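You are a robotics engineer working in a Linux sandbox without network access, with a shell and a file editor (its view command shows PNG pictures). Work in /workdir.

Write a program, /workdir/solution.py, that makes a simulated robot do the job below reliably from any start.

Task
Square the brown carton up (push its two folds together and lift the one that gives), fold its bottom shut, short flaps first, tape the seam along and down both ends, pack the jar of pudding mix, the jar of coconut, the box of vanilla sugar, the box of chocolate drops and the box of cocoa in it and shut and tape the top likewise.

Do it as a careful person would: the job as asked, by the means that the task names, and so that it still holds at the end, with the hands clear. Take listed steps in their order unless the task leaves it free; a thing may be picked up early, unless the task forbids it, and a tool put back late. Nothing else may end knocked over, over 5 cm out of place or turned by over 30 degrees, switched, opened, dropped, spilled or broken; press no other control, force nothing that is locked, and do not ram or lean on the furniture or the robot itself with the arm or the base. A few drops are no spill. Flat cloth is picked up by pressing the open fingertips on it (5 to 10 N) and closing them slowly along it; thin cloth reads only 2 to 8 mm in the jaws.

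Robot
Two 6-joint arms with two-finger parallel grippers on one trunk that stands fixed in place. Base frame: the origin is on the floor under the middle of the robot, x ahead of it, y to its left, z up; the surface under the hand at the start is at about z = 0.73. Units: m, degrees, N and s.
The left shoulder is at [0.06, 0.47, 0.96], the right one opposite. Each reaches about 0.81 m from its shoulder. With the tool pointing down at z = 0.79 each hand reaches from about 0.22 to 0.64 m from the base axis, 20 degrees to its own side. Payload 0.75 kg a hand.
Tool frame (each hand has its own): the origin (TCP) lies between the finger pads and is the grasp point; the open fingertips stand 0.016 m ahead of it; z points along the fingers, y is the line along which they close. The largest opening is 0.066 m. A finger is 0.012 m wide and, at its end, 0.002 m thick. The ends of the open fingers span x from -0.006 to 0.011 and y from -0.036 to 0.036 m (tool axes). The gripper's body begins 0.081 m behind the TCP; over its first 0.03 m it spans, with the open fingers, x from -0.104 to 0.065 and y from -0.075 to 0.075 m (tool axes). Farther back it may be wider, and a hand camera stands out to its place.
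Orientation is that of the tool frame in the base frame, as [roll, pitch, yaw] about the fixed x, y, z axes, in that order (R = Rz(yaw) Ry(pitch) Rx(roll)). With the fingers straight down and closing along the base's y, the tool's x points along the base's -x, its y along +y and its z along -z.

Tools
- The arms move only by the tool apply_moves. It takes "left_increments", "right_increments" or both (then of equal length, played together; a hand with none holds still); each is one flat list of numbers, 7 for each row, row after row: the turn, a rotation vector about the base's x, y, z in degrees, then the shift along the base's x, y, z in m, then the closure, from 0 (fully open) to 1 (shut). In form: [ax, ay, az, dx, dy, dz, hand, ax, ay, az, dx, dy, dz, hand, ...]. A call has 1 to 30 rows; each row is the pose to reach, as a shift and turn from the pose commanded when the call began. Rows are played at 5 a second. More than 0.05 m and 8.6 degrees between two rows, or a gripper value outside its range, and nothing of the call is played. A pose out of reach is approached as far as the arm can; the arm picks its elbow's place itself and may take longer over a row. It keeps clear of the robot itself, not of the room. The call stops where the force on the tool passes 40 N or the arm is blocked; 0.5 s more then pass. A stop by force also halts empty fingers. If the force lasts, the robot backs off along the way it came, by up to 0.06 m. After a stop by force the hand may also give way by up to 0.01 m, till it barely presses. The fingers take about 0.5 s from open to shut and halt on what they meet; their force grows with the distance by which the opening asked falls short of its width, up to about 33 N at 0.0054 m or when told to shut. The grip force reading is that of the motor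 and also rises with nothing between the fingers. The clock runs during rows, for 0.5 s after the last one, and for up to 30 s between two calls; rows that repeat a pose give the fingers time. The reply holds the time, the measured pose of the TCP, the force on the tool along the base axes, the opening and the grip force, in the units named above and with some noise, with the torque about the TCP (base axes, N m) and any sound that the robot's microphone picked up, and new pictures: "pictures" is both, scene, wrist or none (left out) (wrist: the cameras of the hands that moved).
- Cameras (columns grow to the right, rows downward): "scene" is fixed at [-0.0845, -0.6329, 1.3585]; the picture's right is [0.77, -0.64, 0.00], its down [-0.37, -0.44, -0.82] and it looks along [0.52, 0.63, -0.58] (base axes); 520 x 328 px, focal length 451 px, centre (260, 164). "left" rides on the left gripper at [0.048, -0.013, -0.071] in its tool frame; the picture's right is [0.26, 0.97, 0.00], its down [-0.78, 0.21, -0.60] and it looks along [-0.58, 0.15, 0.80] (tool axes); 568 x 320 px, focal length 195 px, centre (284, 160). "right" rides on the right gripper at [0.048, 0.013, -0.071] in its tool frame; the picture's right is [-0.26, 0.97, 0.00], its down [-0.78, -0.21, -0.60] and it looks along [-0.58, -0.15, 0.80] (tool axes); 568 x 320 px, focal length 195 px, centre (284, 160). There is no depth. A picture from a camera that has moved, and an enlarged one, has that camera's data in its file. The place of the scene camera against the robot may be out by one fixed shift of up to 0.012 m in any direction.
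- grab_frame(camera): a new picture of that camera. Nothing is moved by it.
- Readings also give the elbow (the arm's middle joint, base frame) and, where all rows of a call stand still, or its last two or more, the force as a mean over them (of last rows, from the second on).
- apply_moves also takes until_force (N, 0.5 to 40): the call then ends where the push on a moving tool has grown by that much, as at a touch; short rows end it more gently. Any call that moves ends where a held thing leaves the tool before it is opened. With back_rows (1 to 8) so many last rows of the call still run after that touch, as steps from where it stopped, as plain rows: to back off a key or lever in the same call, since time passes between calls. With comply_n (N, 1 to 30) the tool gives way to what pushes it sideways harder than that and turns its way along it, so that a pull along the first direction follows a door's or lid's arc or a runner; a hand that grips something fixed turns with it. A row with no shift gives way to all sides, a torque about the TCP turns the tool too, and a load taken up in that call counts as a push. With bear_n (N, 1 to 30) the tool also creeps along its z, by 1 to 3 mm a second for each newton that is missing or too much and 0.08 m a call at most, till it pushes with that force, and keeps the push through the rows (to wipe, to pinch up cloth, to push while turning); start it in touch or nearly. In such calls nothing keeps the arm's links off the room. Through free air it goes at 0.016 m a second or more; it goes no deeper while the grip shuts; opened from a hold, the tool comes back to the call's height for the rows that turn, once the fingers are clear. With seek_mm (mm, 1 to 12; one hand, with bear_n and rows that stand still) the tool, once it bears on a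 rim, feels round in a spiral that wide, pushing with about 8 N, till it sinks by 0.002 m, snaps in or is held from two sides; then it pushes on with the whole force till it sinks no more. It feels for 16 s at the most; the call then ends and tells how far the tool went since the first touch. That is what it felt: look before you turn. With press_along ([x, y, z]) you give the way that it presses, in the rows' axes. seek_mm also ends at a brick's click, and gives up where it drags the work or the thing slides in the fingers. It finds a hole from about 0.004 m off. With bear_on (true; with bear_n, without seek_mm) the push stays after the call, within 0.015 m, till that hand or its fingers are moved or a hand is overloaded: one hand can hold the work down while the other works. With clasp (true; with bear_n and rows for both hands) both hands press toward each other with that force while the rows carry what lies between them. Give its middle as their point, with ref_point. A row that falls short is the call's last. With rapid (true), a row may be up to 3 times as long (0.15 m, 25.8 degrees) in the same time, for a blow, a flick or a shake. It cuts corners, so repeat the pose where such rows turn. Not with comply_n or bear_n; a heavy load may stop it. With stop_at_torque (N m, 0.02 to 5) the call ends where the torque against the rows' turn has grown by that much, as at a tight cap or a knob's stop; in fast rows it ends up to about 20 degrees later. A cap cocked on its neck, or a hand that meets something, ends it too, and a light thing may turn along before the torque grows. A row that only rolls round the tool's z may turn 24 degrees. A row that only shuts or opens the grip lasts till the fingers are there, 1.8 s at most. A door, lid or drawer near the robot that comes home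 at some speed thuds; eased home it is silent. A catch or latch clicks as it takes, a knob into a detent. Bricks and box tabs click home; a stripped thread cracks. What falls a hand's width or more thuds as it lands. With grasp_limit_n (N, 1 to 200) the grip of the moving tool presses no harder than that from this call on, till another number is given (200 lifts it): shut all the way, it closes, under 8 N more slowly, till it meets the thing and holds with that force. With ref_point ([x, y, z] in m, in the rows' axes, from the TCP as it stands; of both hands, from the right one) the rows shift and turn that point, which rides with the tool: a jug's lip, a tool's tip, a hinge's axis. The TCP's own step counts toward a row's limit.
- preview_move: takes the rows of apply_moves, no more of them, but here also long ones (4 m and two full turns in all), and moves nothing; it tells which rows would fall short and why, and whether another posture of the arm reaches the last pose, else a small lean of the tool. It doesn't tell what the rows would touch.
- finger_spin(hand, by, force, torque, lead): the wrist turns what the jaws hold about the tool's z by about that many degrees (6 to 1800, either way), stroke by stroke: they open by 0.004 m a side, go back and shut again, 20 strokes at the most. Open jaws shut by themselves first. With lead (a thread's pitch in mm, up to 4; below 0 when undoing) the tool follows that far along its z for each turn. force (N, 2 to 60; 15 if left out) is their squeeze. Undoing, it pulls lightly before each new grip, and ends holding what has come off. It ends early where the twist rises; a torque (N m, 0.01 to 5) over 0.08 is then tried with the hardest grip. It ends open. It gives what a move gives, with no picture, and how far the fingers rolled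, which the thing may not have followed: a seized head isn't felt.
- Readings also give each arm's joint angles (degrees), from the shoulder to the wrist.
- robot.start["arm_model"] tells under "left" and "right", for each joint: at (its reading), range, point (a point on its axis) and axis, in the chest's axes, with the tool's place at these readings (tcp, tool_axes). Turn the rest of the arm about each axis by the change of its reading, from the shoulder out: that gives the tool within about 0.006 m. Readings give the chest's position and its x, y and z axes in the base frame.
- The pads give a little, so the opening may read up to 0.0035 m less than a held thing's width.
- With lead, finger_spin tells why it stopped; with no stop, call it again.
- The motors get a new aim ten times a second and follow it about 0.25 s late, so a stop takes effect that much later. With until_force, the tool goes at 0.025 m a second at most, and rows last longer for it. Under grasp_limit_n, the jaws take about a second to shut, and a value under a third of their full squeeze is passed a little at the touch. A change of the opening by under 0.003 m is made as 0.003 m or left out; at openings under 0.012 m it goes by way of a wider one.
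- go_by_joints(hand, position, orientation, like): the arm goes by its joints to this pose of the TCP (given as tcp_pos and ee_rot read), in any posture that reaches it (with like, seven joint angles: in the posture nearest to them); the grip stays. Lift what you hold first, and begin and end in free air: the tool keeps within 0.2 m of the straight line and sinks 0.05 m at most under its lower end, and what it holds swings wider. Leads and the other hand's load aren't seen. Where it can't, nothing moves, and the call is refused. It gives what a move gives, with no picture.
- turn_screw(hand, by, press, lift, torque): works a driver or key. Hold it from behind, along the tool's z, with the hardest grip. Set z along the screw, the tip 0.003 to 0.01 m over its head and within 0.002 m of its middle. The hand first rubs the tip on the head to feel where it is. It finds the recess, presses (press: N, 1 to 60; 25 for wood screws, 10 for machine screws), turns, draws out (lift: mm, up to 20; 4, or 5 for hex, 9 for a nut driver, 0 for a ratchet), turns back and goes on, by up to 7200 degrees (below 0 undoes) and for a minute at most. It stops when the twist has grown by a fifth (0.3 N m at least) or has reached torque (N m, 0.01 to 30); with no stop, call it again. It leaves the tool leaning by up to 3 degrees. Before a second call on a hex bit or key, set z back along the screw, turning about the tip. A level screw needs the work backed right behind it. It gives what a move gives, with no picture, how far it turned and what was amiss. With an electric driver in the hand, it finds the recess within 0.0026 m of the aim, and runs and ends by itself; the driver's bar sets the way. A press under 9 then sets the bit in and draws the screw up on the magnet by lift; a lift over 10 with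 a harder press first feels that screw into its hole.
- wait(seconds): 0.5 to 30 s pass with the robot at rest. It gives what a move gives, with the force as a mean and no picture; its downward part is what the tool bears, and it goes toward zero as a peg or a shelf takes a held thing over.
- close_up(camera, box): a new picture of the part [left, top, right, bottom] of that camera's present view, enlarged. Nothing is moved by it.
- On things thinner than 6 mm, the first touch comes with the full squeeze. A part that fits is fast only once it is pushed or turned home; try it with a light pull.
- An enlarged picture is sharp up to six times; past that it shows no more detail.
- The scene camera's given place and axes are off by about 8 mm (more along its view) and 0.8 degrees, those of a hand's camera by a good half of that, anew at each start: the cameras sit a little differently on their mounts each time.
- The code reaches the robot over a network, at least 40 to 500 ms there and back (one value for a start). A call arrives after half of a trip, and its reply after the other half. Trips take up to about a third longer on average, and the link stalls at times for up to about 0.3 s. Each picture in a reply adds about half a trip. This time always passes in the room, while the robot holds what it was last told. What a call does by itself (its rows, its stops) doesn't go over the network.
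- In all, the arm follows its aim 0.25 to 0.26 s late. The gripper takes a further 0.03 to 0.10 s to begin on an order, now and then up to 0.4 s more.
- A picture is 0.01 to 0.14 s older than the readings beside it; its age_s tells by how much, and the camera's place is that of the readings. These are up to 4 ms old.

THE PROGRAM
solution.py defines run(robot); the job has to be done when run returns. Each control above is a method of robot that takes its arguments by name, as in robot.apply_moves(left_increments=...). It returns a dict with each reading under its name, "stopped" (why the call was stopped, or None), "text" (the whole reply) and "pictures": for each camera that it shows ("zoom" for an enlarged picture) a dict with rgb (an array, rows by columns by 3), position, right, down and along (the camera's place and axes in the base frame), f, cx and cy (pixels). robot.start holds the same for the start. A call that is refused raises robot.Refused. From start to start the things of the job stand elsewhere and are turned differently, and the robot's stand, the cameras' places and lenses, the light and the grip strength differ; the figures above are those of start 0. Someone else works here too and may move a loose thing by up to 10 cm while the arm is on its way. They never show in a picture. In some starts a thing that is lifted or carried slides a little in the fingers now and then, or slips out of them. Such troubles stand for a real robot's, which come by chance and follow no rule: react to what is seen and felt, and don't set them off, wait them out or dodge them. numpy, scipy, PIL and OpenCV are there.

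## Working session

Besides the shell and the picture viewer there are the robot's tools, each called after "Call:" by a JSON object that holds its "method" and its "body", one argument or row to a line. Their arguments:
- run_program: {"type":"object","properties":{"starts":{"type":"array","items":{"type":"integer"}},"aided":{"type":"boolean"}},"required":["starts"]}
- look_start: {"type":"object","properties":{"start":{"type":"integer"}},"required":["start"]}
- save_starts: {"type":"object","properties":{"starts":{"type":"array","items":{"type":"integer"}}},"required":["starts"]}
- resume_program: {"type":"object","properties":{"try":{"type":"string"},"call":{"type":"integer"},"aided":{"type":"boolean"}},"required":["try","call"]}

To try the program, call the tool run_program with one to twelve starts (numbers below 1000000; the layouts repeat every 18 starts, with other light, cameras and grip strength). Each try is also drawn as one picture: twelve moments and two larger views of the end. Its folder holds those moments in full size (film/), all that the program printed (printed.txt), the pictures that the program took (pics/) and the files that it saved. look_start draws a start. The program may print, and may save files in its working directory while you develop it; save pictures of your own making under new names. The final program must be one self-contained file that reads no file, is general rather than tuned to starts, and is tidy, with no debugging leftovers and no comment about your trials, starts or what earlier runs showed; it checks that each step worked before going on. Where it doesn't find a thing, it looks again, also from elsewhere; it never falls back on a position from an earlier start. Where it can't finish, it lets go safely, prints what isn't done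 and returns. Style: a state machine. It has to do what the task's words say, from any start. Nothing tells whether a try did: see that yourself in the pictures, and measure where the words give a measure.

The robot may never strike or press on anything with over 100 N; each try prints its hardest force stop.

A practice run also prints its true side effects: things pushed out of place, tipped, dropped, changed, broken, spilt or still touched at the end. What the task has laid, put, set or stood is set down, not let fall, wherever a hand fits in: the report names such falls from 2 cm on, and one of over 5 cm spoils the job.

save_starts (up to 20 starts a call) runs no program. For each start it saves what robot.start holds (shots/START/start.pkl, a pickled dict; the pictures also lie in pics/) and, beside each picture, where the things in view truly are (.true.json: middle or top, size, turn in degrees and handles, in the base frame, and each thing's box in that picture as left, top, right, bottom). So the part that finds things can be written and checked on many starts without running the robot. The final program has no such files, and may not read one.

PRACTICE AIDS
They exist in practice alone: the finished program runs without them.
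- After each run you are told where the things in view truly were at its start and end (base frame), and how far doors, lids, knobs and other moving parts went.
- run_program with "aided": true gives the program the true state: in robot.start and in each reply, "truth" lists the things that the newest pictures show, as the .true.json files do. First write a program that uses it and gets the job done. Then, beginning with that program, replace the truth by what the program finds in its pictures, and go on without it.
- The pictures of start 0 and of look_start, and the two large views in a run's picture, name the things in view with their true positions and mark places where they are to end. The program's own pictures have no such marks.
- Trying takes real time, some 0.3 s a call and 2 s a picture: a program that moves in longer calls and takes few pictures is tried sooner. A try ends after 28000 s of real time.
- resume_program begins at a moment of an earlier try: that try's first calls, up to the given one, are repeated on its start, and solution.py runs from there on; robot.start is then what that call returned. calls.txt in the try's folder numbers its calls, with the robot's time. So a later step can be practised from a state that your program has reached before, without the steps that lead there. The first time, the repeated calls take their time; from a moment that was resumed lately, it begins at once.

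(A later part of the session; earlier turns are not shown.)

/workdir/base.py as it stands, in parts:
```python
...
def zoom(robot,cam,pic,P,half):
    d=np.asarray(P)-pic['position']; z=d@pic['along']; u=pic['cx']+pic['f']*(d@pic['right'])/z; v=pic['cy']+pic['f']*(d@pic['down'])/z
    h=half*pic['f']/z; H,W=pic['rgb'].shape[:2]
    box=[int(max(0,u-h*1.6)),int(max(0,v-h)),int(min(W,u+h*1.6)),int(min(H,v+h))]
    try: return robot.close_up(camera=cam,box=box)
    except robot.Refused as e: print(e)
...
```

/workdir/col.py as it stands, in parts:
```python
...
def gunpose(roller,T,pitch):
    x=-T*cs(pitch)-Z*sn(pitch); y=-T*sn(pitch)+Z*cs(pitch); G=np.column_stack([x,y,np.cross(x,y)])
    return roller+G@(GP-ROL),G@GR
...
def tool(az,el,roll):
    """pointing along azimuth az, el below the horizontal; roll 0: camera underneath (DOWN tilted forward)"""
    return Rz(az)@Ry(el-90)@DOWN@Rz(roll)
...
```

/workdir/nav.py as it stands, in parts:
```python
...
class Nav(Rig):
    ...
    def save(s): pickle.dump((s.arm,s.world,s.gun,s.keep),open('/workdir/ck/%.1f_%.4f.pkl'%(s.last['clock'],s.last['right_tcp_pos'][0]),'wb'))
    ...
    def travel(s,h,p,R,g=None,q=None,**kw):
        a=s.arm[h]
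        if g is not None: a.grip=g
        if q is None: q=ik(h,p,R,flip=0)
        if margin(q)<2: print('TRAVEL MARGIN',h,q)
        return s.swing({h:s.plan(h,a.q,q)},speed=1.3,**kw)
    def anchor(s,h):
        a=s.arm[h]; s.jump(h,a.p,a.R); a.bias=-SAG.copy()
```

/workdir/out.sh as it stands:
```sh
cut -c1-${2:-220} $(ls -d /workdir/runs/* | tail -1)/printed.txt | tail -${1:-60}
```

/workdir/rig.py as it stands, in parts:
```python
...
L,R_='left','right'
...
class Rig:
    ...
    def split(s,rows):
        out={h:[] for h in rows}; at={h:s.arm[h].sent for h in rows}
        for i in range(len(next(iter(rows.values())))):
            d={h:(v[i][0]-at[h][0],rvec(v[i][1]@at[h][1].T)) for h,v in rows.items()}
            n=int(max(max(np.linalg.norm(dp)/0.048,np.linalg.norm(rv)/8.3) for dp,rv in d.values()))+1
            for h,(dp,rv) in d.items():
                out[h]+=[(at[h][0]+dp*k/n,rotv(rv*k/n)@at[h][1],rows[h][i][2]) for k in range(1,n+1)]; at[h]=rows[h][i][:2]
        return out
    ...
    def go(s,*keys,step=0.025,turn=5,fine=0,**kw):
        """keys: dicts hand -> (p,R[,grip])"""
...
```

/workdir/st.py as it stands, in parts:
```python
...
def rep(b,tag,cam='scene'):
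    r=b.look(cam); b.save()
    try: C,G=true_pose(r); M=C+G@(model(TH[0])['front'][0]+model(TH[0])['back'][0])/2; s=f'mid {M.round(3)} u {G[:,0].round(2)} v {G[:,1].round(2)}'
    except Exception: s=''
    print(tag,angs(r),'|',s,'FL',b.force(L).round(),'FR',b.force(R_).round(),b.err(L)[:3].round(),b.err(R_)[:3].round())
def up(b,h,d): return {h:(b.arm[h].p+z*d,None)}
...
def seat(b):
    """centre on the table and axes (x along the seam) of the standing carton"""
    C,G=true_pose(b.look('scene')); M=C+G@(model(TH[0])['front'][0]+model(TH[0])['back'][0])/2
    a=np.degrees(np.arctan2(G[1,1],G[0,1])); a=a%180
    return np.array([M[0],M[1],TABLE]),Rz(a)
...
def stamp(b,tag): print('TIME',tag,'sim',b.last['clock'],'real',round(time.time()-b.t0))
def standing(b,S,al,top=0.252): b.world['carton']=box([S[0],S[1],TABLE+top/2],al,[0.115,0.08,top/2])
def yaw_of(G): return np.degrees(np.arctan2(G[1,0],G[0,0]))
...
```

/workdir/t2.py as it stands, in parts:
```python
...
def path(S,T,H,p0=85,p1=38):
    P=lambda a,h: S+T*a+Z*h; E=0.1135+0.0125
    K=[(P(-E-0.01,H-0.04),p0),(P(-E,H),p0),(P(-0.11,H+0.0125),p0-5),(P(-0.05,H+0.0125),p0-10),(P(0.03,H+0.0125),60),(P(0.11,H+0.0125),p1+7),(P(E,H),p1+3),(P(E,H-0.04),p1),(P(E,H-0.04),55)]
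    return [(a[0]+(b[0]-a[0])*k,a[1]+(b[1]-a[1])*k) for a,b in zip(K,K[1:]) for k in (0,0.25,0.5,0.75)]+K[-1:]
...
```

View /workdir/view/m.png

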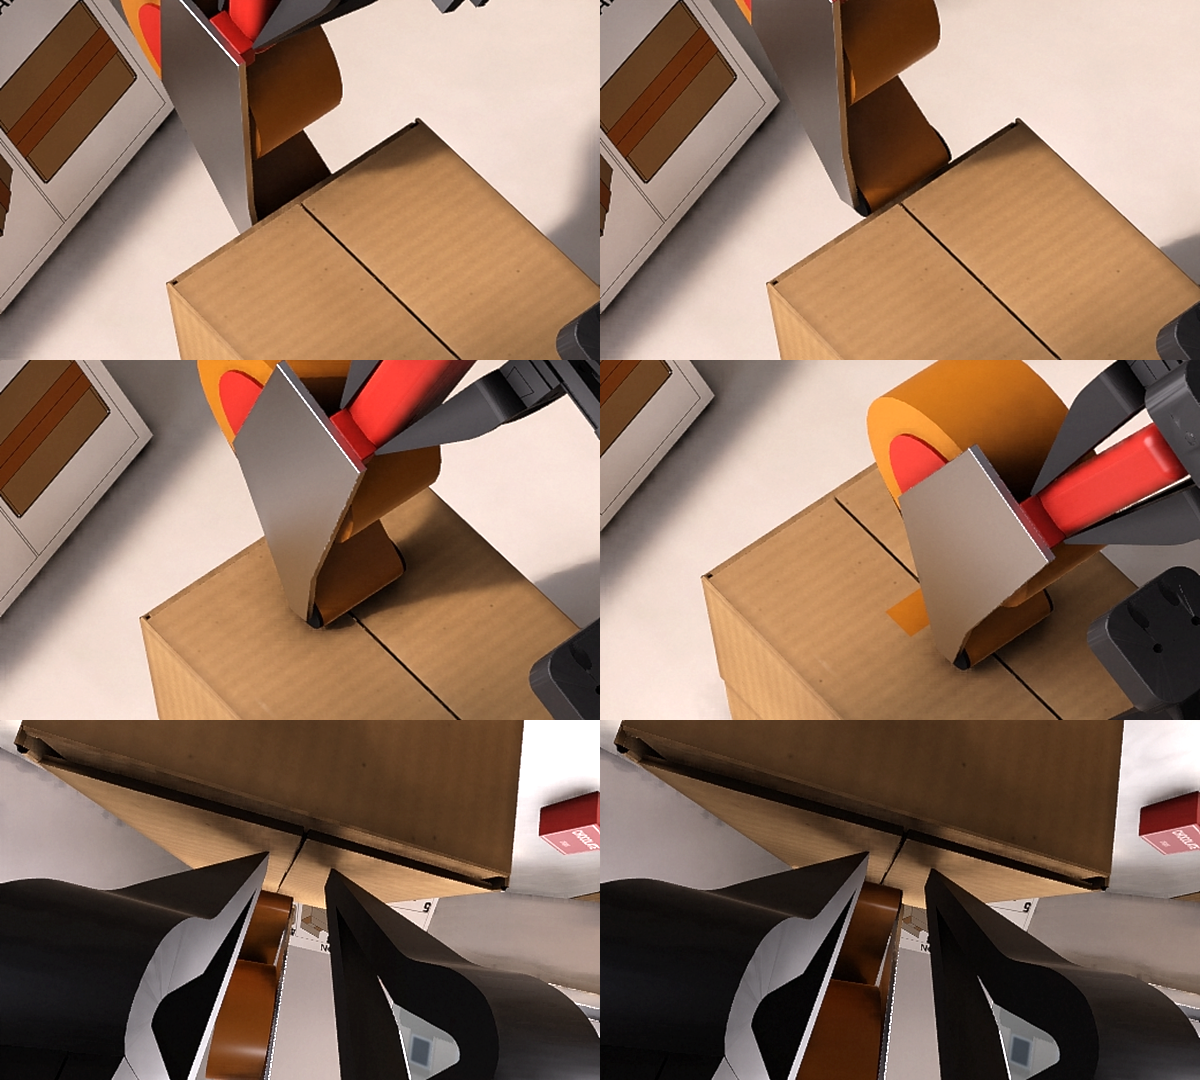

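```bash
cd /workdir
cat > solution.py <<'E'
import sys,time; sys.path.insert(0,'/workdir')
from st import *
def run(robot):
    b=Nav(robot); stamp(b,0); b.gun=True; b.arm[R_].grip=1
    S,G=seat(b); al=yaw_of(G); standing(b,S,al,0.18); T,n,_=G.T; H=0.178; E=0.126
    b.anchor(R_)
    K=lambda a,h,p: {R_:gunpose(S+T*a+z*(H+h)-n*0.005,T,p)}
    def see(tag,P):
        rep(b,tag); t=b.last['text']; print('     ',[l for l in t.split('\n') if 'sound' in l.lower() or 'hear' in l.lower()],[t['name'] for t in b.last['truth'] if 'tape' in t['name']])
        zoom(robot,'scene',b.pics['scene'],P,0.11)
    b.go(K(-E-0.02,-0.045,80),fine=1)
    b.go(K(-E,-0.045,80),K(-E+0.014,-0.045,80),step=0.005); rep(b,14)
    b.go(K(-E+0.02,-0.045,80),step=0.005); see('touch',S+z*H-T*0.1)
    b.go(K(-E+0.02,-0.02,80),K(-E+0.02,0,78),step=0.006); see('up',S+z*H-T*0.1)
    b.go(K(-0.10,0.005,70),K(-0.06,0.005,64),K(0.02,0.005,58),step=0.008); see('mid',S+z*H-T*0.05)
    b.go(up(b,L,0.04),{L:(b.arm[L].p+z*0.08+T*0.05,None)},step=0.012); b.anchor(L); rep(b,'left off')
    RL=tool(al+120,45,0); P=lambda h: tip(S-n*0.052-T*0.02+z*(H+h),RL)
    b.travel(L,*P(0.04)); b.go({L:P(0.01)},{L:P(-0.016)},step=0.008); see('rehold',S+z*H)
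    b.go(K(0.10,0.005,47),step=0.008); see('end',S+z*H+T*0.05)
    b.go(K(0.115,0.003,43),K(E-0.002,-0.006,40),K(E-0.003,-0.02,38),step=0.005); see('over',S+z*H+T*0.1)
    b.go(K(E-0.004,-0.05,38),step=0.006); see('down',S+z*H+T*0.1)
E
```

```text
(no output)
```

Call:
{"method": "resume_program", "body": {
  "try": "runs/058_start15",
  "call": 186,
  "aided": true
}}

```text
start 15: the program ran to its end; ended at 455 s after 31 calls; force stops 1, the hardest at 40 N; side effects: carton back bottom is still touched; tape gun is still touched; picture: runs/060_start15/film.png
truly, at the start (base frame, m): jar of pudding mix middle [0.342, 0.039, 0.763], turned -177.0 degrees; brown carton inside top [0.366, -0.17, 0.808], turned -85.0 degrees; jar of coconut middle [0.458, 0.146, 0.763], turned 45.0 degrees; box of vanilla sugar middle [0.339, 0.197, 0.748], turned 158.0 degrees; box of chocolate drops middle [0.631, 0.171, 0.749], turned 46.0 degrees; box of cocoa middle [0.504, 0.269, 0.761], turned -164.0 degrees; brown carton left wall middle [0.407, -0.131, 0.738], turned to 2.0 degrees (shut 90.0, open 0.0); brown carton left bottom flap middle [0.322, -0.139, 0.738], turned to 0.0 degrees (shut 90.0, open 0.0); brown carton front bottom flap middle [0.322, -0.174, 0.732], turned to 0.0 degrees (shut 90.0, open 0.0); brown carton left top flap middle [0.491, -0.123, 0.738], turned to 0.0 degrees (shut 90.0, open 0.0); brown carton front top flap middle [0.499, -0.158, 0.732], turned to 0.0 degrees (shut 90.0, open 0.0); brown carton back wall middle [0.423, -0.315, 0.741], turned to 178.0 degrees (shut 90.0, open 0.0); brown carton back bottom flap middle [0.335, -0.323, 0.741], turned to 0.0 degrees (shut 90.0, open 0.0); brown carton back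 top flap middle [0.512, -0.307, 0.741], turned to 0.0 degrees (shut 90.0, open 0.0); carton leaflet middle [0.797, -0.151, 0.863], turned -103.0 degrees
truly, at the end (base frame, m): brown carton middle [0.378, -0.192, 0.856], turned -31.0 degrees; jar of pudding mix middle [0.342, 0.056, 0.763], turned -175.0 degrees; brown carton inside top [0.418, -0.127, 0.901], turned -31.0 degrees; jar of coconut middle [0.46, 0.172, 0.763], turned 51.0 degrees; box of vanilla sugar middle [0.339, 0.197, 0.748], turned 158.0 degrees; box of chocolate drops middle [0.631, 0.171, 0.749], turned 46.0 degrees; box of cocoa middle [0.504, 0.269, 0.761], turned -164.0 degrees; brown carton back bottom flap middle [0.44, -0.095, 0.907], turned to 90.3 degrees (shut 90.0, open 0.0); brown carton back wall middle [0.46, -0.062, 0.856], turned to 91.2 degrees (shut 90.0, open 0.0); brown carton right bottom flap middle [0.482, -0.165, 0.903], turned to 90.0 degrees (shut 90.0, open 0.0); red tape gun middle [0.262, -0.032, 1.019], turned -36.0 degrees; brown carton front bottom flap middle [0.398, -0.159, 0.907], turned to 90.3 degrees (shut 90.0, open 0.0); brown carton left bottom flap middle [0.356, -0.089, 0.903], turned to 90.0 degrees (shut 90.0, open 0.0); brown carton back top flap middle [0.461, -0.062, 0.768], turned to -1.1 degrees (shut 90.0, open 0.0); brown carton left wall middle [0.324, -0.069, 0.856], turned to 88.8 degrees (shut 90.0, open 0.0); brown carton left top flap middle [0.324, -0.069, 0.771], turned to -0.0 degrees (shut 90.0, open 0.0)
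truly, parts that move: brown carton left wall turns from 90 (shut) to 0 (open) degrees: 2 at the start, 2 to 89.8 on the way, 88.8 at the end; brown carton left bottom flap turns from 90 (shut) to 0 (open) degrees: 0 at the start, 0 to 90 on the way, 90 at the end; brown carton front bottom flap turns from 90 (shut) to 0 (open) degrees: 0 at the start, 0 to 90.3 on the way, 90.3 at the end; brown carton left top flap turns from 90 (shut) to 0 (open) degrees: 0 at the start, 0 to 0 on the way, -0 at the end; brown carton front top flap turns from 90 (shut) to 0 (open) degrees: 0 at the start, 0 to 0 on the way, 0 at the end; brown carton back wall turns from 90 (shut) to 0 (open) degrees: 178 at the start, 90.2 to 178 on the way, 91.2 at the end; brown carton back bottom flap turns from 90 (shut) to 0 (open) degrees: 0 at the start, 0 to 90.3 on the way, 90.3 at the end; brown carton back top flap turns from 90 (shut) to 0 (open) degrees: 0 at the start, -1.1 to 0.9 on the way, -1.1 at the end
TIME 0 sim 404.4 real 0
14 bB=90.3 fB=90.3 lB=90.0 rB=90.0 w=89.8 | mid [ 0.427 -0.129  0.856] u [ 0. -0. -1.] v [-0.86  0.51 -0.  ] FL [ 1. -2. 13.] FR [22.  6. -1.] [0. 0. 0.] [ 5. -6. -8.]
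touch bB=90.3 fB=90.3 lB=90.0 rB=90.0 w=89.8 | mid [ 0.426 -0.129  0.857] u [ 0.01 -0.   -1.  ] v [-0.86  0.52 -0.01] FL [ 0. -2. 14.] FR [22.  6. -1.] [0. 0. 0.] [ 6. -6. -7.]
      [] ['red tape gun']
up bB=90.3 bT=0.8 fB=90.3 lB=90.0 rB=90.0 w=89.8 | mid [ 0.423 -0.127  0.86 ] u [ 0.03 -0.02 -1.  ] v [-0.86  0.52 -0.04] FL [-1. -2. 15.] FR [10.  1. -9.] [ 0. -0.  1.] [ 4. -4. -8.]
      [] ['red tape gun']
mid bB=90.3 bT=-0.3 fB=90.3 lB=90.0 rB=90.0 w=88.8 | mid [ 0.421 -0.127  0.856] u [ 0.  0. -1.] v [-0.86  0.52  0.  ] FL [-5.  2. 14.] FR [10. -8.  4.] [-4. -2.  0.] [ 12. -14.   6.]
      [] ['red tape gun']
STOP stopped in row 10 (left hand): the force on the tool passed its limit at 40 N (the readings are from after the stop); the commanded pose is now the me
left off bB=90.3 bT=0.3 fB=90.3 lB=90.0 rB=90.0 w=88.8 | mid [ 0.42  -0.126  0.856] u [-0.  0. -1.] v [-0.85  0.52  0.  ] FL [-0. -1.  4.] FR [-1. -2. -2.] [ 0. -0. -2.] [ 1. -5.  8.]
TIGHT left -0.003 0.015
rehold bB=90.3 bT=0.3 fB=90.2 lB=90.0 rB=90.0 w=88.8 | mid [ 0.42  -0.126  0.856] u [-0.  0. -1.] v [-0.85  0.52  0.  ] FL [ 8. -8. 12.] FR [ 0.  1. -0.] [-2. -6. 16.] [ 1. -5.  8.]
      [] ['red tape gun']
end bB=90.3 bT=0.3 fB=90.2 lB=90.0 rB=90.0 w=88.8 | mid [ 0.42  -0.126  0.856] u [-0. -0. -1.] v [-0.85  0.52  0.  ] FL [ 8. -8. 13.] FR [  0. -15.  -7.] [-2. -6. 16.] [ 4. -6. 13.]
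      [] ['red tape gun']
over bB=90.3 bT=0.4 fB=90.1 lB=90.0 rB=90.0 w=88.8 | mid [ 0.42  -0.126  0.856] u [-0. -0. -1.] v [-0.85  0.52  0.  ] FL [ 6. -5. 12.] FR [-0.  2.  8.] [-2. -6. 16.] [ 2. -6. 21.]
      [] ['red tape gun']
down bB=90.3 bT=-1.1 fB=90.3 lB=90.0 rB=90.0 w=88.8 | mid [ 0.419 -0.127  0.856] u [ 0.  0. -1.] v [-0.85  0.52 -0.  ] FL [ 4. -4. 12.] FR [-2.  2. 11.] [-2. -6. 16.] [ 2. -3. 24.]
      [] ['red tape gun']
```

```bash
cd /workdir; sh out.sh 100 230 | head -38; cat > zm.py <<'E'
import sys,glob
from PIL import Image
d=sorted(glob.glob('/workdir/runs/*'))[-1] if len(sys.argv)<3 else glob.glob('/workdir/runs/'+sys.argv[2]+'*')[0]
fs=sorted(glob.glob(d+'/pics/*'+sys.argv[1]+'.png'))[-12:]; print([f.split('/')[-1] for f in fs])
c=3 if len(fs)>4 else 2; w=1260//c; h=w*10//16
M=Image.new('RGB',(w*c,h*((len(fs)+c-1)//c)))
for i,f in enumerate(fs): M.paste(Image.open(f).convert('RGB').resize((w,h),Image.LANCZOS).point(lambda v:min(255,v*1.4)),(w*(i%c),h*(i//c)))
M.save('/workdir/view/m.png')
E
python zm.py zoom
```

```text
TIME 0 sim 404.4 real 0
14 bB=90.3 fB=90.3 lB=90.0 rB=90.0 w=89.8 | mid [ 0.427 -0.129  0.856] u [ 0. -0. -1.] v [-0.86  0.51 -0.  ] FL [ 1. -2. 13.] FR [22.  6. -1.] [0. 0. 0.] [ 5. -6. -8.]
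touch bB=90.3 fB=90.3 lB=90.0 rB=90.0 w=89.8 | mid [ 0.426 -0.129  0.857] u [ 0.01 -0.   -1.  ] v [-0.86  0.52 -0.01] FL [ 0. -2. 14.] FR [22.  6. -1.] [0. 0. 0.] [ 6. -6. -7.]
      [] ['red tape gun']
up bB=90.3 bT=0.8 fB=90.3 lB=90.0 rB=90.0 w=89.8 | mid [ 0.423 -0.127  0.86 ] u [ 0.03 -0.02 -1.  ] v [-0.86  0.52 -0.04] FL [-1. -2. 15.] FR [10.  1. -9.] [ 0. -0.  1.] [ 4. -4. -8.]
      [] ['red tape gun']
mid bB=90.3 bT=-0.3 fB=90.3 lB=90.0 rB=90.0 w=88.8 | mid [ 0.421 -0.127  0.856] u [ 0.  0. -1.] v [-0.86  0.52  0.  ] FL [-5.  2. 14.] FR [10. -8.  4.] [-4. -2.  0.] [ 12. -14.   6.]
      [] ['red tape gun']
STOP stopped in row 10 (left hand): the force on the tool passed its limit at 40 N (the readings are from after the stop); the commanded pose is now the me
left off bB=90.3 bT=0.3 fB=90.3 lB=90.0 rB=90.0 w=88.8 | mid [ 0.42  -0.126  0.856] u [-0.  0. -1.] v [-0.85  0.52  0.  ] FL [-0. -1.  4.] FR [-1. -2. -2.] [ 0. -0. -2.] [ 1. -5.  8.]
TIGHT left -0.003 0.015
rehold bB=90.3 bT=0.3 fB=90.2 lB=90.0 rB=90.0 w=88.8 | mid [ 0.42  -0.126  0.856] u [-0.  0. -1.] v [-0.85  0.52  0.  ] FL [ 8. -8. 12.] FR [ 0.  1. -0.] [-2. -6. 16.] [ 1. -5.  8.]
      [] ['red tape gun']
end bB=90.3 bT=0.3 fB=90.2 lB=90.0 rB=90.0 w=88.8 | mid [ 0.42  -0.126  0.856] u [-0. -0. -1.] v [-0.85  0.52  0.  ] FL [ 8. -8. 13.] FR [  0. -15.  -7.] [-2. -6. 16.] [ 4. -6. 13.]
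      [] ['red tape gun']
over bB=90.3 bT=0.4 fB=90.1 lB=90.0 rB=90.0 w=88.8 | mid [ 0.42  -0.126  0.856] u [-0. -0. -1.] v [-0.85  0.52  0.  ] FL [ 6. -5. 12.] FR [-0.  2.  8.] [-2. -6. 16.] [ 2. -6. 21.]
      [] ['red tape gun']
down bB=90.3 bT=-1.1 fB=90.3 lB=90.0 rB=90.0 w=88.8 | mid [ 0.419 -0.127  0.856] u [ 0.  0. -1.] v [-0.85  0.52 -0.  ] FL [ 4. -4. 12.] FR [-2.  2. 11.] [-2. -6. 16.] [ 2. -3. 24.]
      [] ['red tape gun']
['240_zoom.png', '243_zoom.png', '246_zoom.png', '253_zoom.png', '256_zoom.png', '259_zoom.png', '262_zoom.png']
```

View /workdir/view/m.png

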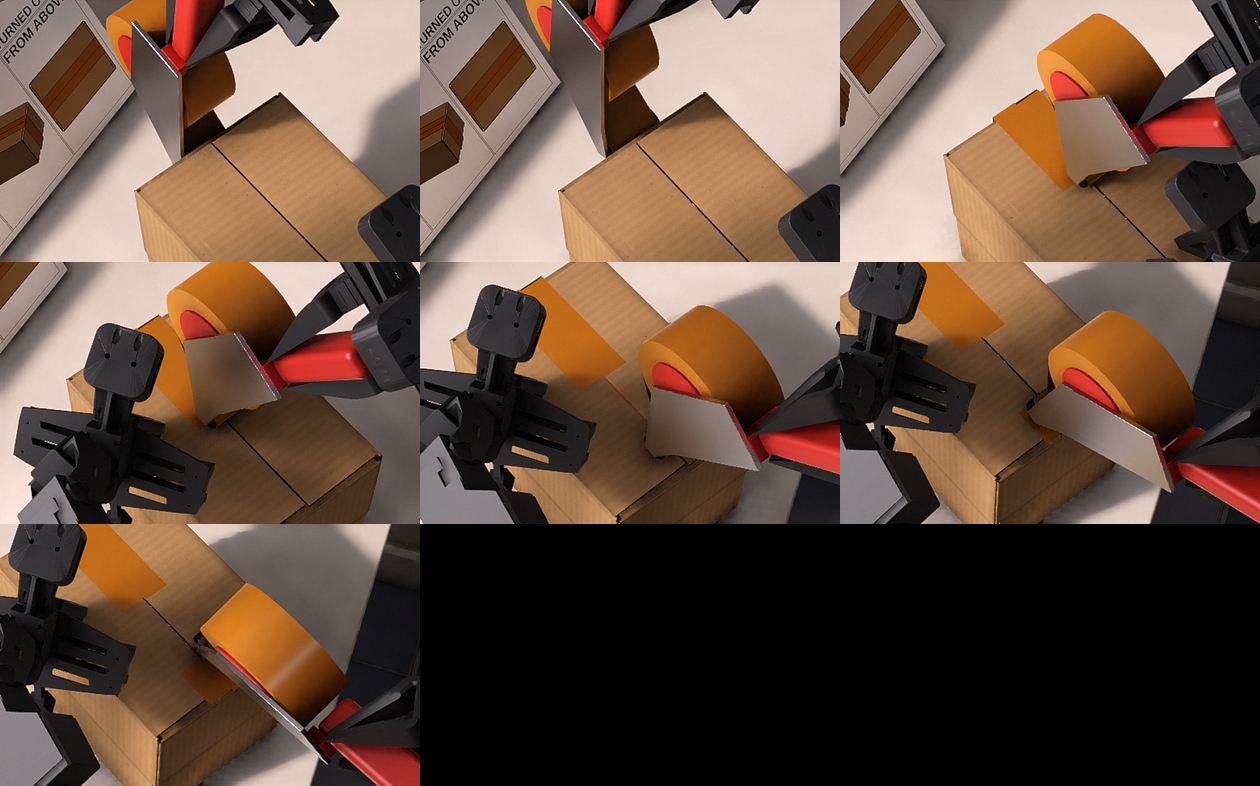

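```bash
cd /workdir; ls; wc -l *.py; cat base.py kin.py rig.py
```

```text
__pycache__
base.py
ck
col.py
kin.py
last.sh
lay.py
log1.pkl
mont.py
nav.py
out.sh
pics
rig.py
runs
shots
solution.py
st.py
start0
t1.py
t2.py
t3.py
view
vis.py
zm.py
   80 base.py
   45 col.py
   65 kin.py
   24 lay.py
   15 mont.py
   48 nav.py
  105 rig.py
   21 solution.py
  181 st.py
   12 t1.py
   28 t2.py
   18 t3.py
   28 vis.py
    8 zm.py
  678 total
import numpy as np, json, pickle
from scipy.spatial.transform import Rotation as Rot
np.set_printoptions(precision=4,suppress=True,linewidth=200)
def rotv(v): return Rot.from_rotvec(np.radians(np.asarray(v,float))).as_matrix()
def rvec(R): return np.degrees(Rot.from_matrix(R).as_rotvec())
def rpy(a): return Rot.from_euler('xyz',a,degrees=True).as_matrix()
def Rz(a): return rotv([0,0,a])
def Ry(a): return rotv([0,a,0])
def Rx(a): return rotv([a,0,0])
DOWN=np.diag([-1.,1,-1])
def unit(v): v=np.asarray(v,float); return v/np.linalg.norm(v)
def frame(z,y):
    z=unit(z); y=np.asarray(y,float); y=unit(y-z*(y@z)); return np.column_stack([np.cross(y,z),y,z])
class Bot:
    def __init__(s,robot):
        s.r=robot; s.last=robot.start; s.cmd={}; s.grip={'left':0.,'right':0.}; s.log=[]
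        for h in ('left','right'): s.cmd[h]=s.pose(h)
    def pose(s,h): return np.array(s.last[h+'_tcp_pos'],float),rpy(s.last[h+'_ee_rot'])
    def take(s,r):
        s.last={**s.last,**r}; return r
    def path(s,h,wps,step=0.03,turn=6):
        p,R=s.cmd[h]; g=s.grip[h]; out=[]
        for w in wps:
            q=np.array(w[0],float) if w[0] is not None else p; Q=w[1] if w[1] is not None else R; g2=w[2] if len(w)>2 else g
            rv=rvec(Q@R.T); n=max(1,int(np.ceil(max(np.linalg.norm(q-p)/step,np.linalg.norm(rv)/turn))))
            for i in range(1,n+1): out.append((p+(q-p)*i/n,rotv(rv*i/n)@R,g2))
            p,R,g=q,Q,g2
        return out
    def play(s,rows,**kw):
        n=max(len(v) for v in rows.values())
        rows={h:v+[v[-1]]*(n-len(v)) for h,v in rows.items()}
        pics=kw.pop('pictures','none')
        for a in range(0,n,30):
            args={}
            for h,v in rows.items():
                p0,R0=s.cmd[h]
                args[h+'_increments']=[float(x) for p,R,g in v[a:a+30] for x in (*rvec(R@R0.T),*(p-p0),g)]
            r=s.take(s.r.apply_moves(**args,pictures=pics if a+30>=n else 'none',**kw))
            for h,v in rows.items():
                p,R,g=v[a:a+30][-1]; s.cmd[h]=(p,R); s.grip[h]=g
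            if r['stopped']:
                print('STOP',r['stopped'])
                for h in rows: s.cmd[h]=s.pose(h)
                break
        return r
    def move(s,h,wps,step=0.03,turn=6,**kw): return s.play({h:s.path(h,wps,step,turn)},**kw)
    def show(s,h,tag=''):
        p,R=s.pose(h); c,C=s.cmd[h]
        print(tag,h,'t',s.last['clock'],'p',p,'err',p-c,np.round(rvec(R@C.T),1),'F',s.last[h+'_wrist_force'],'op',s.last[h+'_opening'],'q',s.last[h+'_joint angles'])
def tr(r,pat='carton',short=True):
    out=[]
    for t in r.get('truth',[]):
        if pat in t['name'] and 'inside' not in t['name'] and 'leaflet' not in t['name']:
            n=''.join(w[0] if w not in('back','bottom') else w[:2] for w in t['name'].replace('brown carton','').split()) or 'C'
            out.append(f"{n}={t['now']:.1f}" if 'now' in t else f"{n}:{t['centre']} yaw {t.get('yaw')} tilt {t.get('tilt')}")
    return ' '.join(sorted(out))
def thing(r,name):
    for t in r.get('truth',[]):
        if t['name']==name: return t
CAM={'left':np.array([0.048,-0.013,-0.071]),'right':np.array([0.048,0.013,-0.071])}
def zoom(robot,cam,pic,P,half):
    d=np.asarray(P)-pic['position']; z=d@pic['along']; u=pic['cx']+pic['f']*(d@pic['right'])/z; v=pic['cy']+pic['f']*(d@pic['down'])/z
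    h=half*pic['f']/z; H,W=pic['rgb'].shape[:2]
    box=[int(max(0,u-h*1.6)),int(max(0,v-h)),int(min(W,u+h*1.6)),int(min(H,v+h))]
    try: return robot.close_up(camera=cam,box=box)
    except robot.Refused as e: print(e)
def aim(h,tgt,yaw,el,dist):
    a=Rz(yaw)@np.array([np.cos(np.radians(el)),0,-np.sin(np.radians(el))])
    R=Rz(yaw)@Ry(-(90-el)+15)@DOWN
    return tgt-a*dist-R@CAM[h],R
sn=lambda a:np.sin(np.radians(a)); cs=lambda a:np.cos(np.radians(a))
def angs(r):
    o={}
    for t in r.get('truth',[]):
        if 'now' in t and 'carton' in t['name']:
            w=t['name'].split()[2:]; o[w[0][0]+('w' if w[1]=='wall' else w[1][0].upper())]=t['now']
    if 'bw' in o: o['w']=round(180-o.pop('bw'),1)
    for k in ('lw','rw'):
        if k in o: o['w']=o.pop(k)
    return ' '.join(f'{k}={v}' for k,v in sorted(o.items()) if abs(v)>0.25 or k=='w')
from base import *
LU,OFF,LF,LT=0.305941,11.3099,0.3,0.1997
LIM=np.array([[-175,175],[-104,70],[2,178],[-175,175],[-105,126],[-175,175]],float)
SG={'left':-1,'right':1}
SH={'left':np.array([0.06,0.47,0.96]),'right':np.array([0.06,-0.47,0.96])}
T0=np.array([[0,0,1],[0,1,0],[-1,0,0]],float)   # tool axes in the last link's axes
def fk(h,q,full=False):
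    s=SG[h]; R=Rz(s*q[0]); e=SH[h]+R@Ry(q[1]+OFF)@[0,0,LU]
    R=R@Ry(q[1]+q[2]-90); w=e+R@[LF,0,0]
    R=R@Rx(s*q[3])@Ry(q[4])@Rx(s*q[5]); p=w+R@[LT,0,0]
    return (p,R@T0,e,w) if full else (p,R@T0)
def ik(h,p,R,near=None,flip=None):
    s=SG[h]; w=np.asarray(p)-R[:,2]*LT-SH[h]; r=np.hypot(w[0],w[1]); d=np.linalg.norm(w)
    if d>LU+LF-1e-4: return None
    hd=np.degrees(np.arctan2(w[1],w[0]))
    a=np.degrees(np.arccos((LU**2+d*d-LF**2)/(2*LU*d))); b=np.degrees(np.arccos((LU**2+LF**2-d*d)/(2*LU*LF)))
    q2=np.degrees(np.arctan2(r,w[2]))-a-OFF; q3=180-b+OFF
    M=(Rz(hd)@Ry(q2+q3-90)).T@R@T0.T
    q5=np.degrees(np.arccos(np.clip(M[0,0],-1,1))); q4=np.degrees(np.arctan2(M[1,0],-M[2,0])); q6=np.degrees(np.arctan2(M[0,1],M[0,2]))
    wrap=lambda a:(a+180)%360-180
    c=[np.array([s*hd,q2,q3,s*q4,q5,s*q6]),np.array([s*hd,q2,q3,wrap(s*q4+180),-q5,wrap(s*q6+180)])]
    if flip is not None: return c[flip]
    if near is None: return min(c,key=lambda q:abs(q[3]))
    for q in c: q[[3,5]]=near[[3,5]]+wrap(q[[3,5]]-near[[3,5]])
    return min(c,key=lambda q:np.abs(q-near).sum())
def margin(q): return -99 if q is None else float(min((q-LIM[:,0]).min(),(LIM[:,1]-q).min()))
def q6(r,h): q=r[h+'_joint angles']; return np.array([q[0],q[1],*q[3:]])
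class KBot(Bot):
    def play(s,rows,**kw):
        for h,v in rows.items():
            q=q6(s.last,h); worst=(99,None)
            for p,R,g in v:
                n=ik(h,p,R,q)
                if margin(n)<worst[0]: worst=(margin(n),n,p)
                if n is not None: q=n
            if worst[0]<2: print('MARGIN',h,worst)
        r=Bot.play(s,rows,**kw)
        for h in rows:
            e=np.linalg.norm(s.pose(h)[0]-s.cmd[h][0])
            if e>0.025: print('FAR',h,s.pose(h)[0]-s.cmd[h][0],r['text'][:300])
        return r
def tip(p,R,g=1): return (p-R@[0.002,0,0.016],R,g)
def jac(h,q):
    p,R=fk(h,q); J=np.zeros((6,6))
    for j in range(6):
        d=np.array(q,float); d[j]+=0.01; p2,R2=fk(h,d)
        J[:3,j]=(p2-p)/np.radians(0.01); J[3:,j]=rvec(R2@R.T)/0.01
    return J
def rot(axis,deg):
    c,s=np.cos(np.radians(deg)),np.sin(np.radians(deg)); i,j=(axis+1)%3,(axis+2)%3
    M=np.eye(3); M[i,i]=M[j,j]=c; M[j,i]=s; M[i,j]=-s; return M
def chain(h,q):
    s=SG[h]; R1=rot(2,s*q[0]); e=SH[h]+R1@rot(1,q[1]+OFF)[:,2]*LU
    R3=R1@rot(1,q[1]+q[2]-90); w=e+R3[:,0]*LF; R4=R3@rot(0,s*q[3]); R6=R4@rot(1,q[4])@rot(0,s*q[5]); p=w+R6[:,0]*LT
    ax=np.array([[0,0,s],R1[:,1],R1[:,1],s*R3[:,0],R4[:,1],s*R6[:,0]]); arm=p-np.array([SH[h],SH[h],e,w,w,w])
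    return p,R6@T0,np.vstack([np.cross(ax,arm).T*np.radians(1000),ax.T]),e,w
def follow(h,p,R,q0):
    """joints for the pose, near q0; the forearm roll is damped near the wrist singularity"""
    q=ik(h,p,R,q0)
    if q is None or (abs(q[3]-q0[3])<12 and abs(q[4])>3): return q
    q=q0.copy(); D=np.diag([0,0,0,0.12,0,0])
    for _ in range(6):
        p1,R1,J,_,_=chain(h,q)
        q=q+np.linalg.lstsq(np.vstack([J,D]),np.r_[(p-p1)*1000,rvec(R@R1.T),D@(q0-q)],rcond=None)[0]
    return q
from kin import *
L,R_='left','right'
PLAY=np.array([0.2,0.9,0.5,0.33,0.38,0.3]); SAG=np.array([0,1.2,0.2,0,0.1,0])
Z=np.array([0,0,1.])
class Arm:
    def __init__(s,h,r):
        s.h=h; s.grip=0.; s.bias=-SAG.copy(); s.sync(r)
    def sync(s,r):
        s.q=q6(r,s.h); s.sent=(np.array(r[s.h+'_tcp_pos']),rpy(r[s.h+'_ee_rot'])); s.way=np.zeros(6); s.p,s.R=s.sent
    def aim(s,q):
        s.way=np.clip(s.way+(q-s.q)/0.15,-1,1); s.q=q
        return fk(s.h,q+s.way*PLAY+s.bias)
class Rig:
    def __init__(s,robot):
        s.r=robot; s.last=dict(robot.start); s.arm={h:Arm(h,robot.start) for h in SG}; s.pics={}; s.log=[]
    def take(s,r):
        s.last.update(r); s.pics.update(r.get('pictures') or {}); return r
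    def pose(s,h): return np.array(s.last[h+'_tcp_pos'],float),rpy(s.last[h+'_ee_rot'])
    def force(s,h): return np.array(s.last[h+'_wrist_force'])
    def jump(s,h,p,R,flip=None,q=None):
        a=s.arm[h]
        if q is None: q=ik(h,p,R,a.q if flip is None else None,flip)
        if margin(q)<2: print('JUMP MARGIN',h,q)
        e=Rot.from_matrix(R).as_euler('xyz',degrees=True)
        r=s.take(s.r.go_by_joints(hand=h,position=[float(x) for x in p],orientation=[float(x) for x in e],like=[float(x) for x in (q[0],q[1],0,*q[2:])]))
        if r['stopped']: print('STOP',r['stopped']); a.sync(r); return r
        a.q=q6(r,h); a.way=np.zeros(6); a.sent=a.p,a.R=np.array(p,float),R
        return r
    def split(s,rows):
        out={h:[] for h in rows}; at={h:s.arm[h].sent for h in rows}
        for i in range(len(next(iter(rows.values())))):
            d={h:(v[i][0]-at[h][0],rvec(v[i][1]@at[h][1].T)) for h,v in rows.items()}
            n=int(max(max(np.linalg.norm(dp)/0.048,np.linalg.norm(rv)/8.3) for dp,rv in d.values()))+1
            for h,(dp,rv) in d.items():
                out[h]+=[(at[h][0]+dp*k/n,rotv(rv*k/n)@at[h][1],rows[h][i][2]) for k in range(1,n+1)]; at[h]=rows[h][i][:2]
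        return out
    def send(s,rows,pictures='none',**kw):
        rows=s.split(rows); n=len(next(iter(rows.values())))
        for k in range(0,n,30):
            args={}
            for h,v in rows.items():
                p0,R0=s.arm[h].sent
                args[h+'_increments']=[float(x) for p,R,g in v[k:k+30] for x in (*rvec(R@R0.T),*(p-p0),g)]
            r=s.take(s.r.apply_moves(**args,pictures=pictures if k+30>=n else 'none',**kw))
            for h,v in rows.items():
                s.arm[h].sent=v[k:k+30][-1][:2]
                if not r['stopped']: s.log.append((h,s.arm[h].sent,q6(r,h),r[h+'_wrist_force'],r[h+'_torque']))
            if 'as far as the arm can' in r['text']:
                print('SHORT',r['text'].split('as far as the arm can')[1][:160]); r['stopped']=r['stopped'] or 'short'
            if r['stopped']:
                print('STOP',r['stopped'][:150])
                for h in rows: s.arm[h].sync(r)
                break
        return r
    def go(s,*keys,step=0.025,turn=5,fine=0,**kw):
        """keys: dicts hand -> (p,R[,grip])"""
        hands=[h for h in SG if any(h in k for k in keys)]; rows={h:[] for h in hands}; low=99
        for key in keys:
            ends={}; n=key.get('rows',1)
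            for h in hands:
                a=s.arm[h]; w=key.get(h,(None,None))
                p=a.p if w[0] is None else np.array(w[0],float); R=a.R if w[1] is None else w[1]
                if len(w)>2: a.grip=w[2]
                rv=rvec(R@a.R.T); ends[h]=(a.p,a.R,p-a.p,rv); a.p,a.R=p,R
                n=max(n,int(np.ceil(max(np.linalg.norm(ends[h][2])/key.get('step',step),np.linalg.norm(rv)/turn))))
            for i in range(1,n+1):
                for h in hands:
                    a=s.arm[h]; p0,R0,dp,rv=ends[h]; p,R=p0+dp*i/n,rotv(rv*i/n)@R0
                    q=follow(h,p,R,a.q)
                    if margin(q)<min(low,2): low=margin(q); bad=(h,q,p)
                    rows[h].append((*(a.aim(q) if q is not None else (p,R)),a.grip))
        if low<2: print('MARGIN',bad)
        r=s.send(rows,**({**kw,'pictures':'none'} if fine else kw))
        for i in range(fine):
            if r['stopped']: break
            r=s.trim(hands,pictures=kw.get('pictures','none') if i==fine-1 else 'none')
        for h in hands:
            if np.linalg.norm(s.pose(h)[0]-s.arm[h].p)>0.025: print('FAR',h,s.pose(h)[0]-s.arm[h].p)
        return r
    def swing(s,goals,speed=1.0,**kw):
        """goals: hand -> list of joint vectors"""
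        rows={}
        for h,qs in goals.items():
            a=s.arm[h]; rows[h]=[]
            for q in qs:
                q0=a.q; T=[fk(h,q0+(q-q0)*t) for t in np.linspace(0,1,11)]
                d=max(max(np.linalg.norm(x[0]-y[0])/0.03,np.linalg.norm(rvec(x[1]@y[1].T))/6) for x,y in zip(T,T[1:]))*10
                n=int(np.ceil(max(d,np.abs(q-q0).max()/10,1)/speed))
                rows[h]+=[(*a.aim(q0+(q-q0)*i/n),a.grip) for i in range(1,n+1)]
            a.p,a.R=fk(h,a.q)
        n=max(len(v) for v in rows.values())
        r=s.send({h:v+v[-1:]*(n-len(v)) for h,v in rows.items()},**kw)
        for h in goals:
            if np.abs(q6(r,h)-s.arm[h].q).max()>6: print('SWING OFF',h,q6(r,h),s.arm[h].q)
        return r
    def trim(s,hands,**kw):
        rows={}
        for h in hands:
            a=s.arm[h]; e=np.clip(a.q-q6(s.last,h),-2,2)
            a.bias=a.bias+e*0.6; a.way=np.clip(a.way+np.where(np.abs(e)>0.15,np.sign(e),0),-1,1)
            rows[h]=[(*a.aim(a.q),a.grip)]
        return s.send(rows,**kw)
    def err(s,h):
        p,R=s.pose(h); return np.r_[(p-s.arm[h].p)*1000,rvec(R@s.arm[h].R.T)].round(1)
    def look(s,cam): return s.take(s.r.grab_frame(camera=cam))
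```

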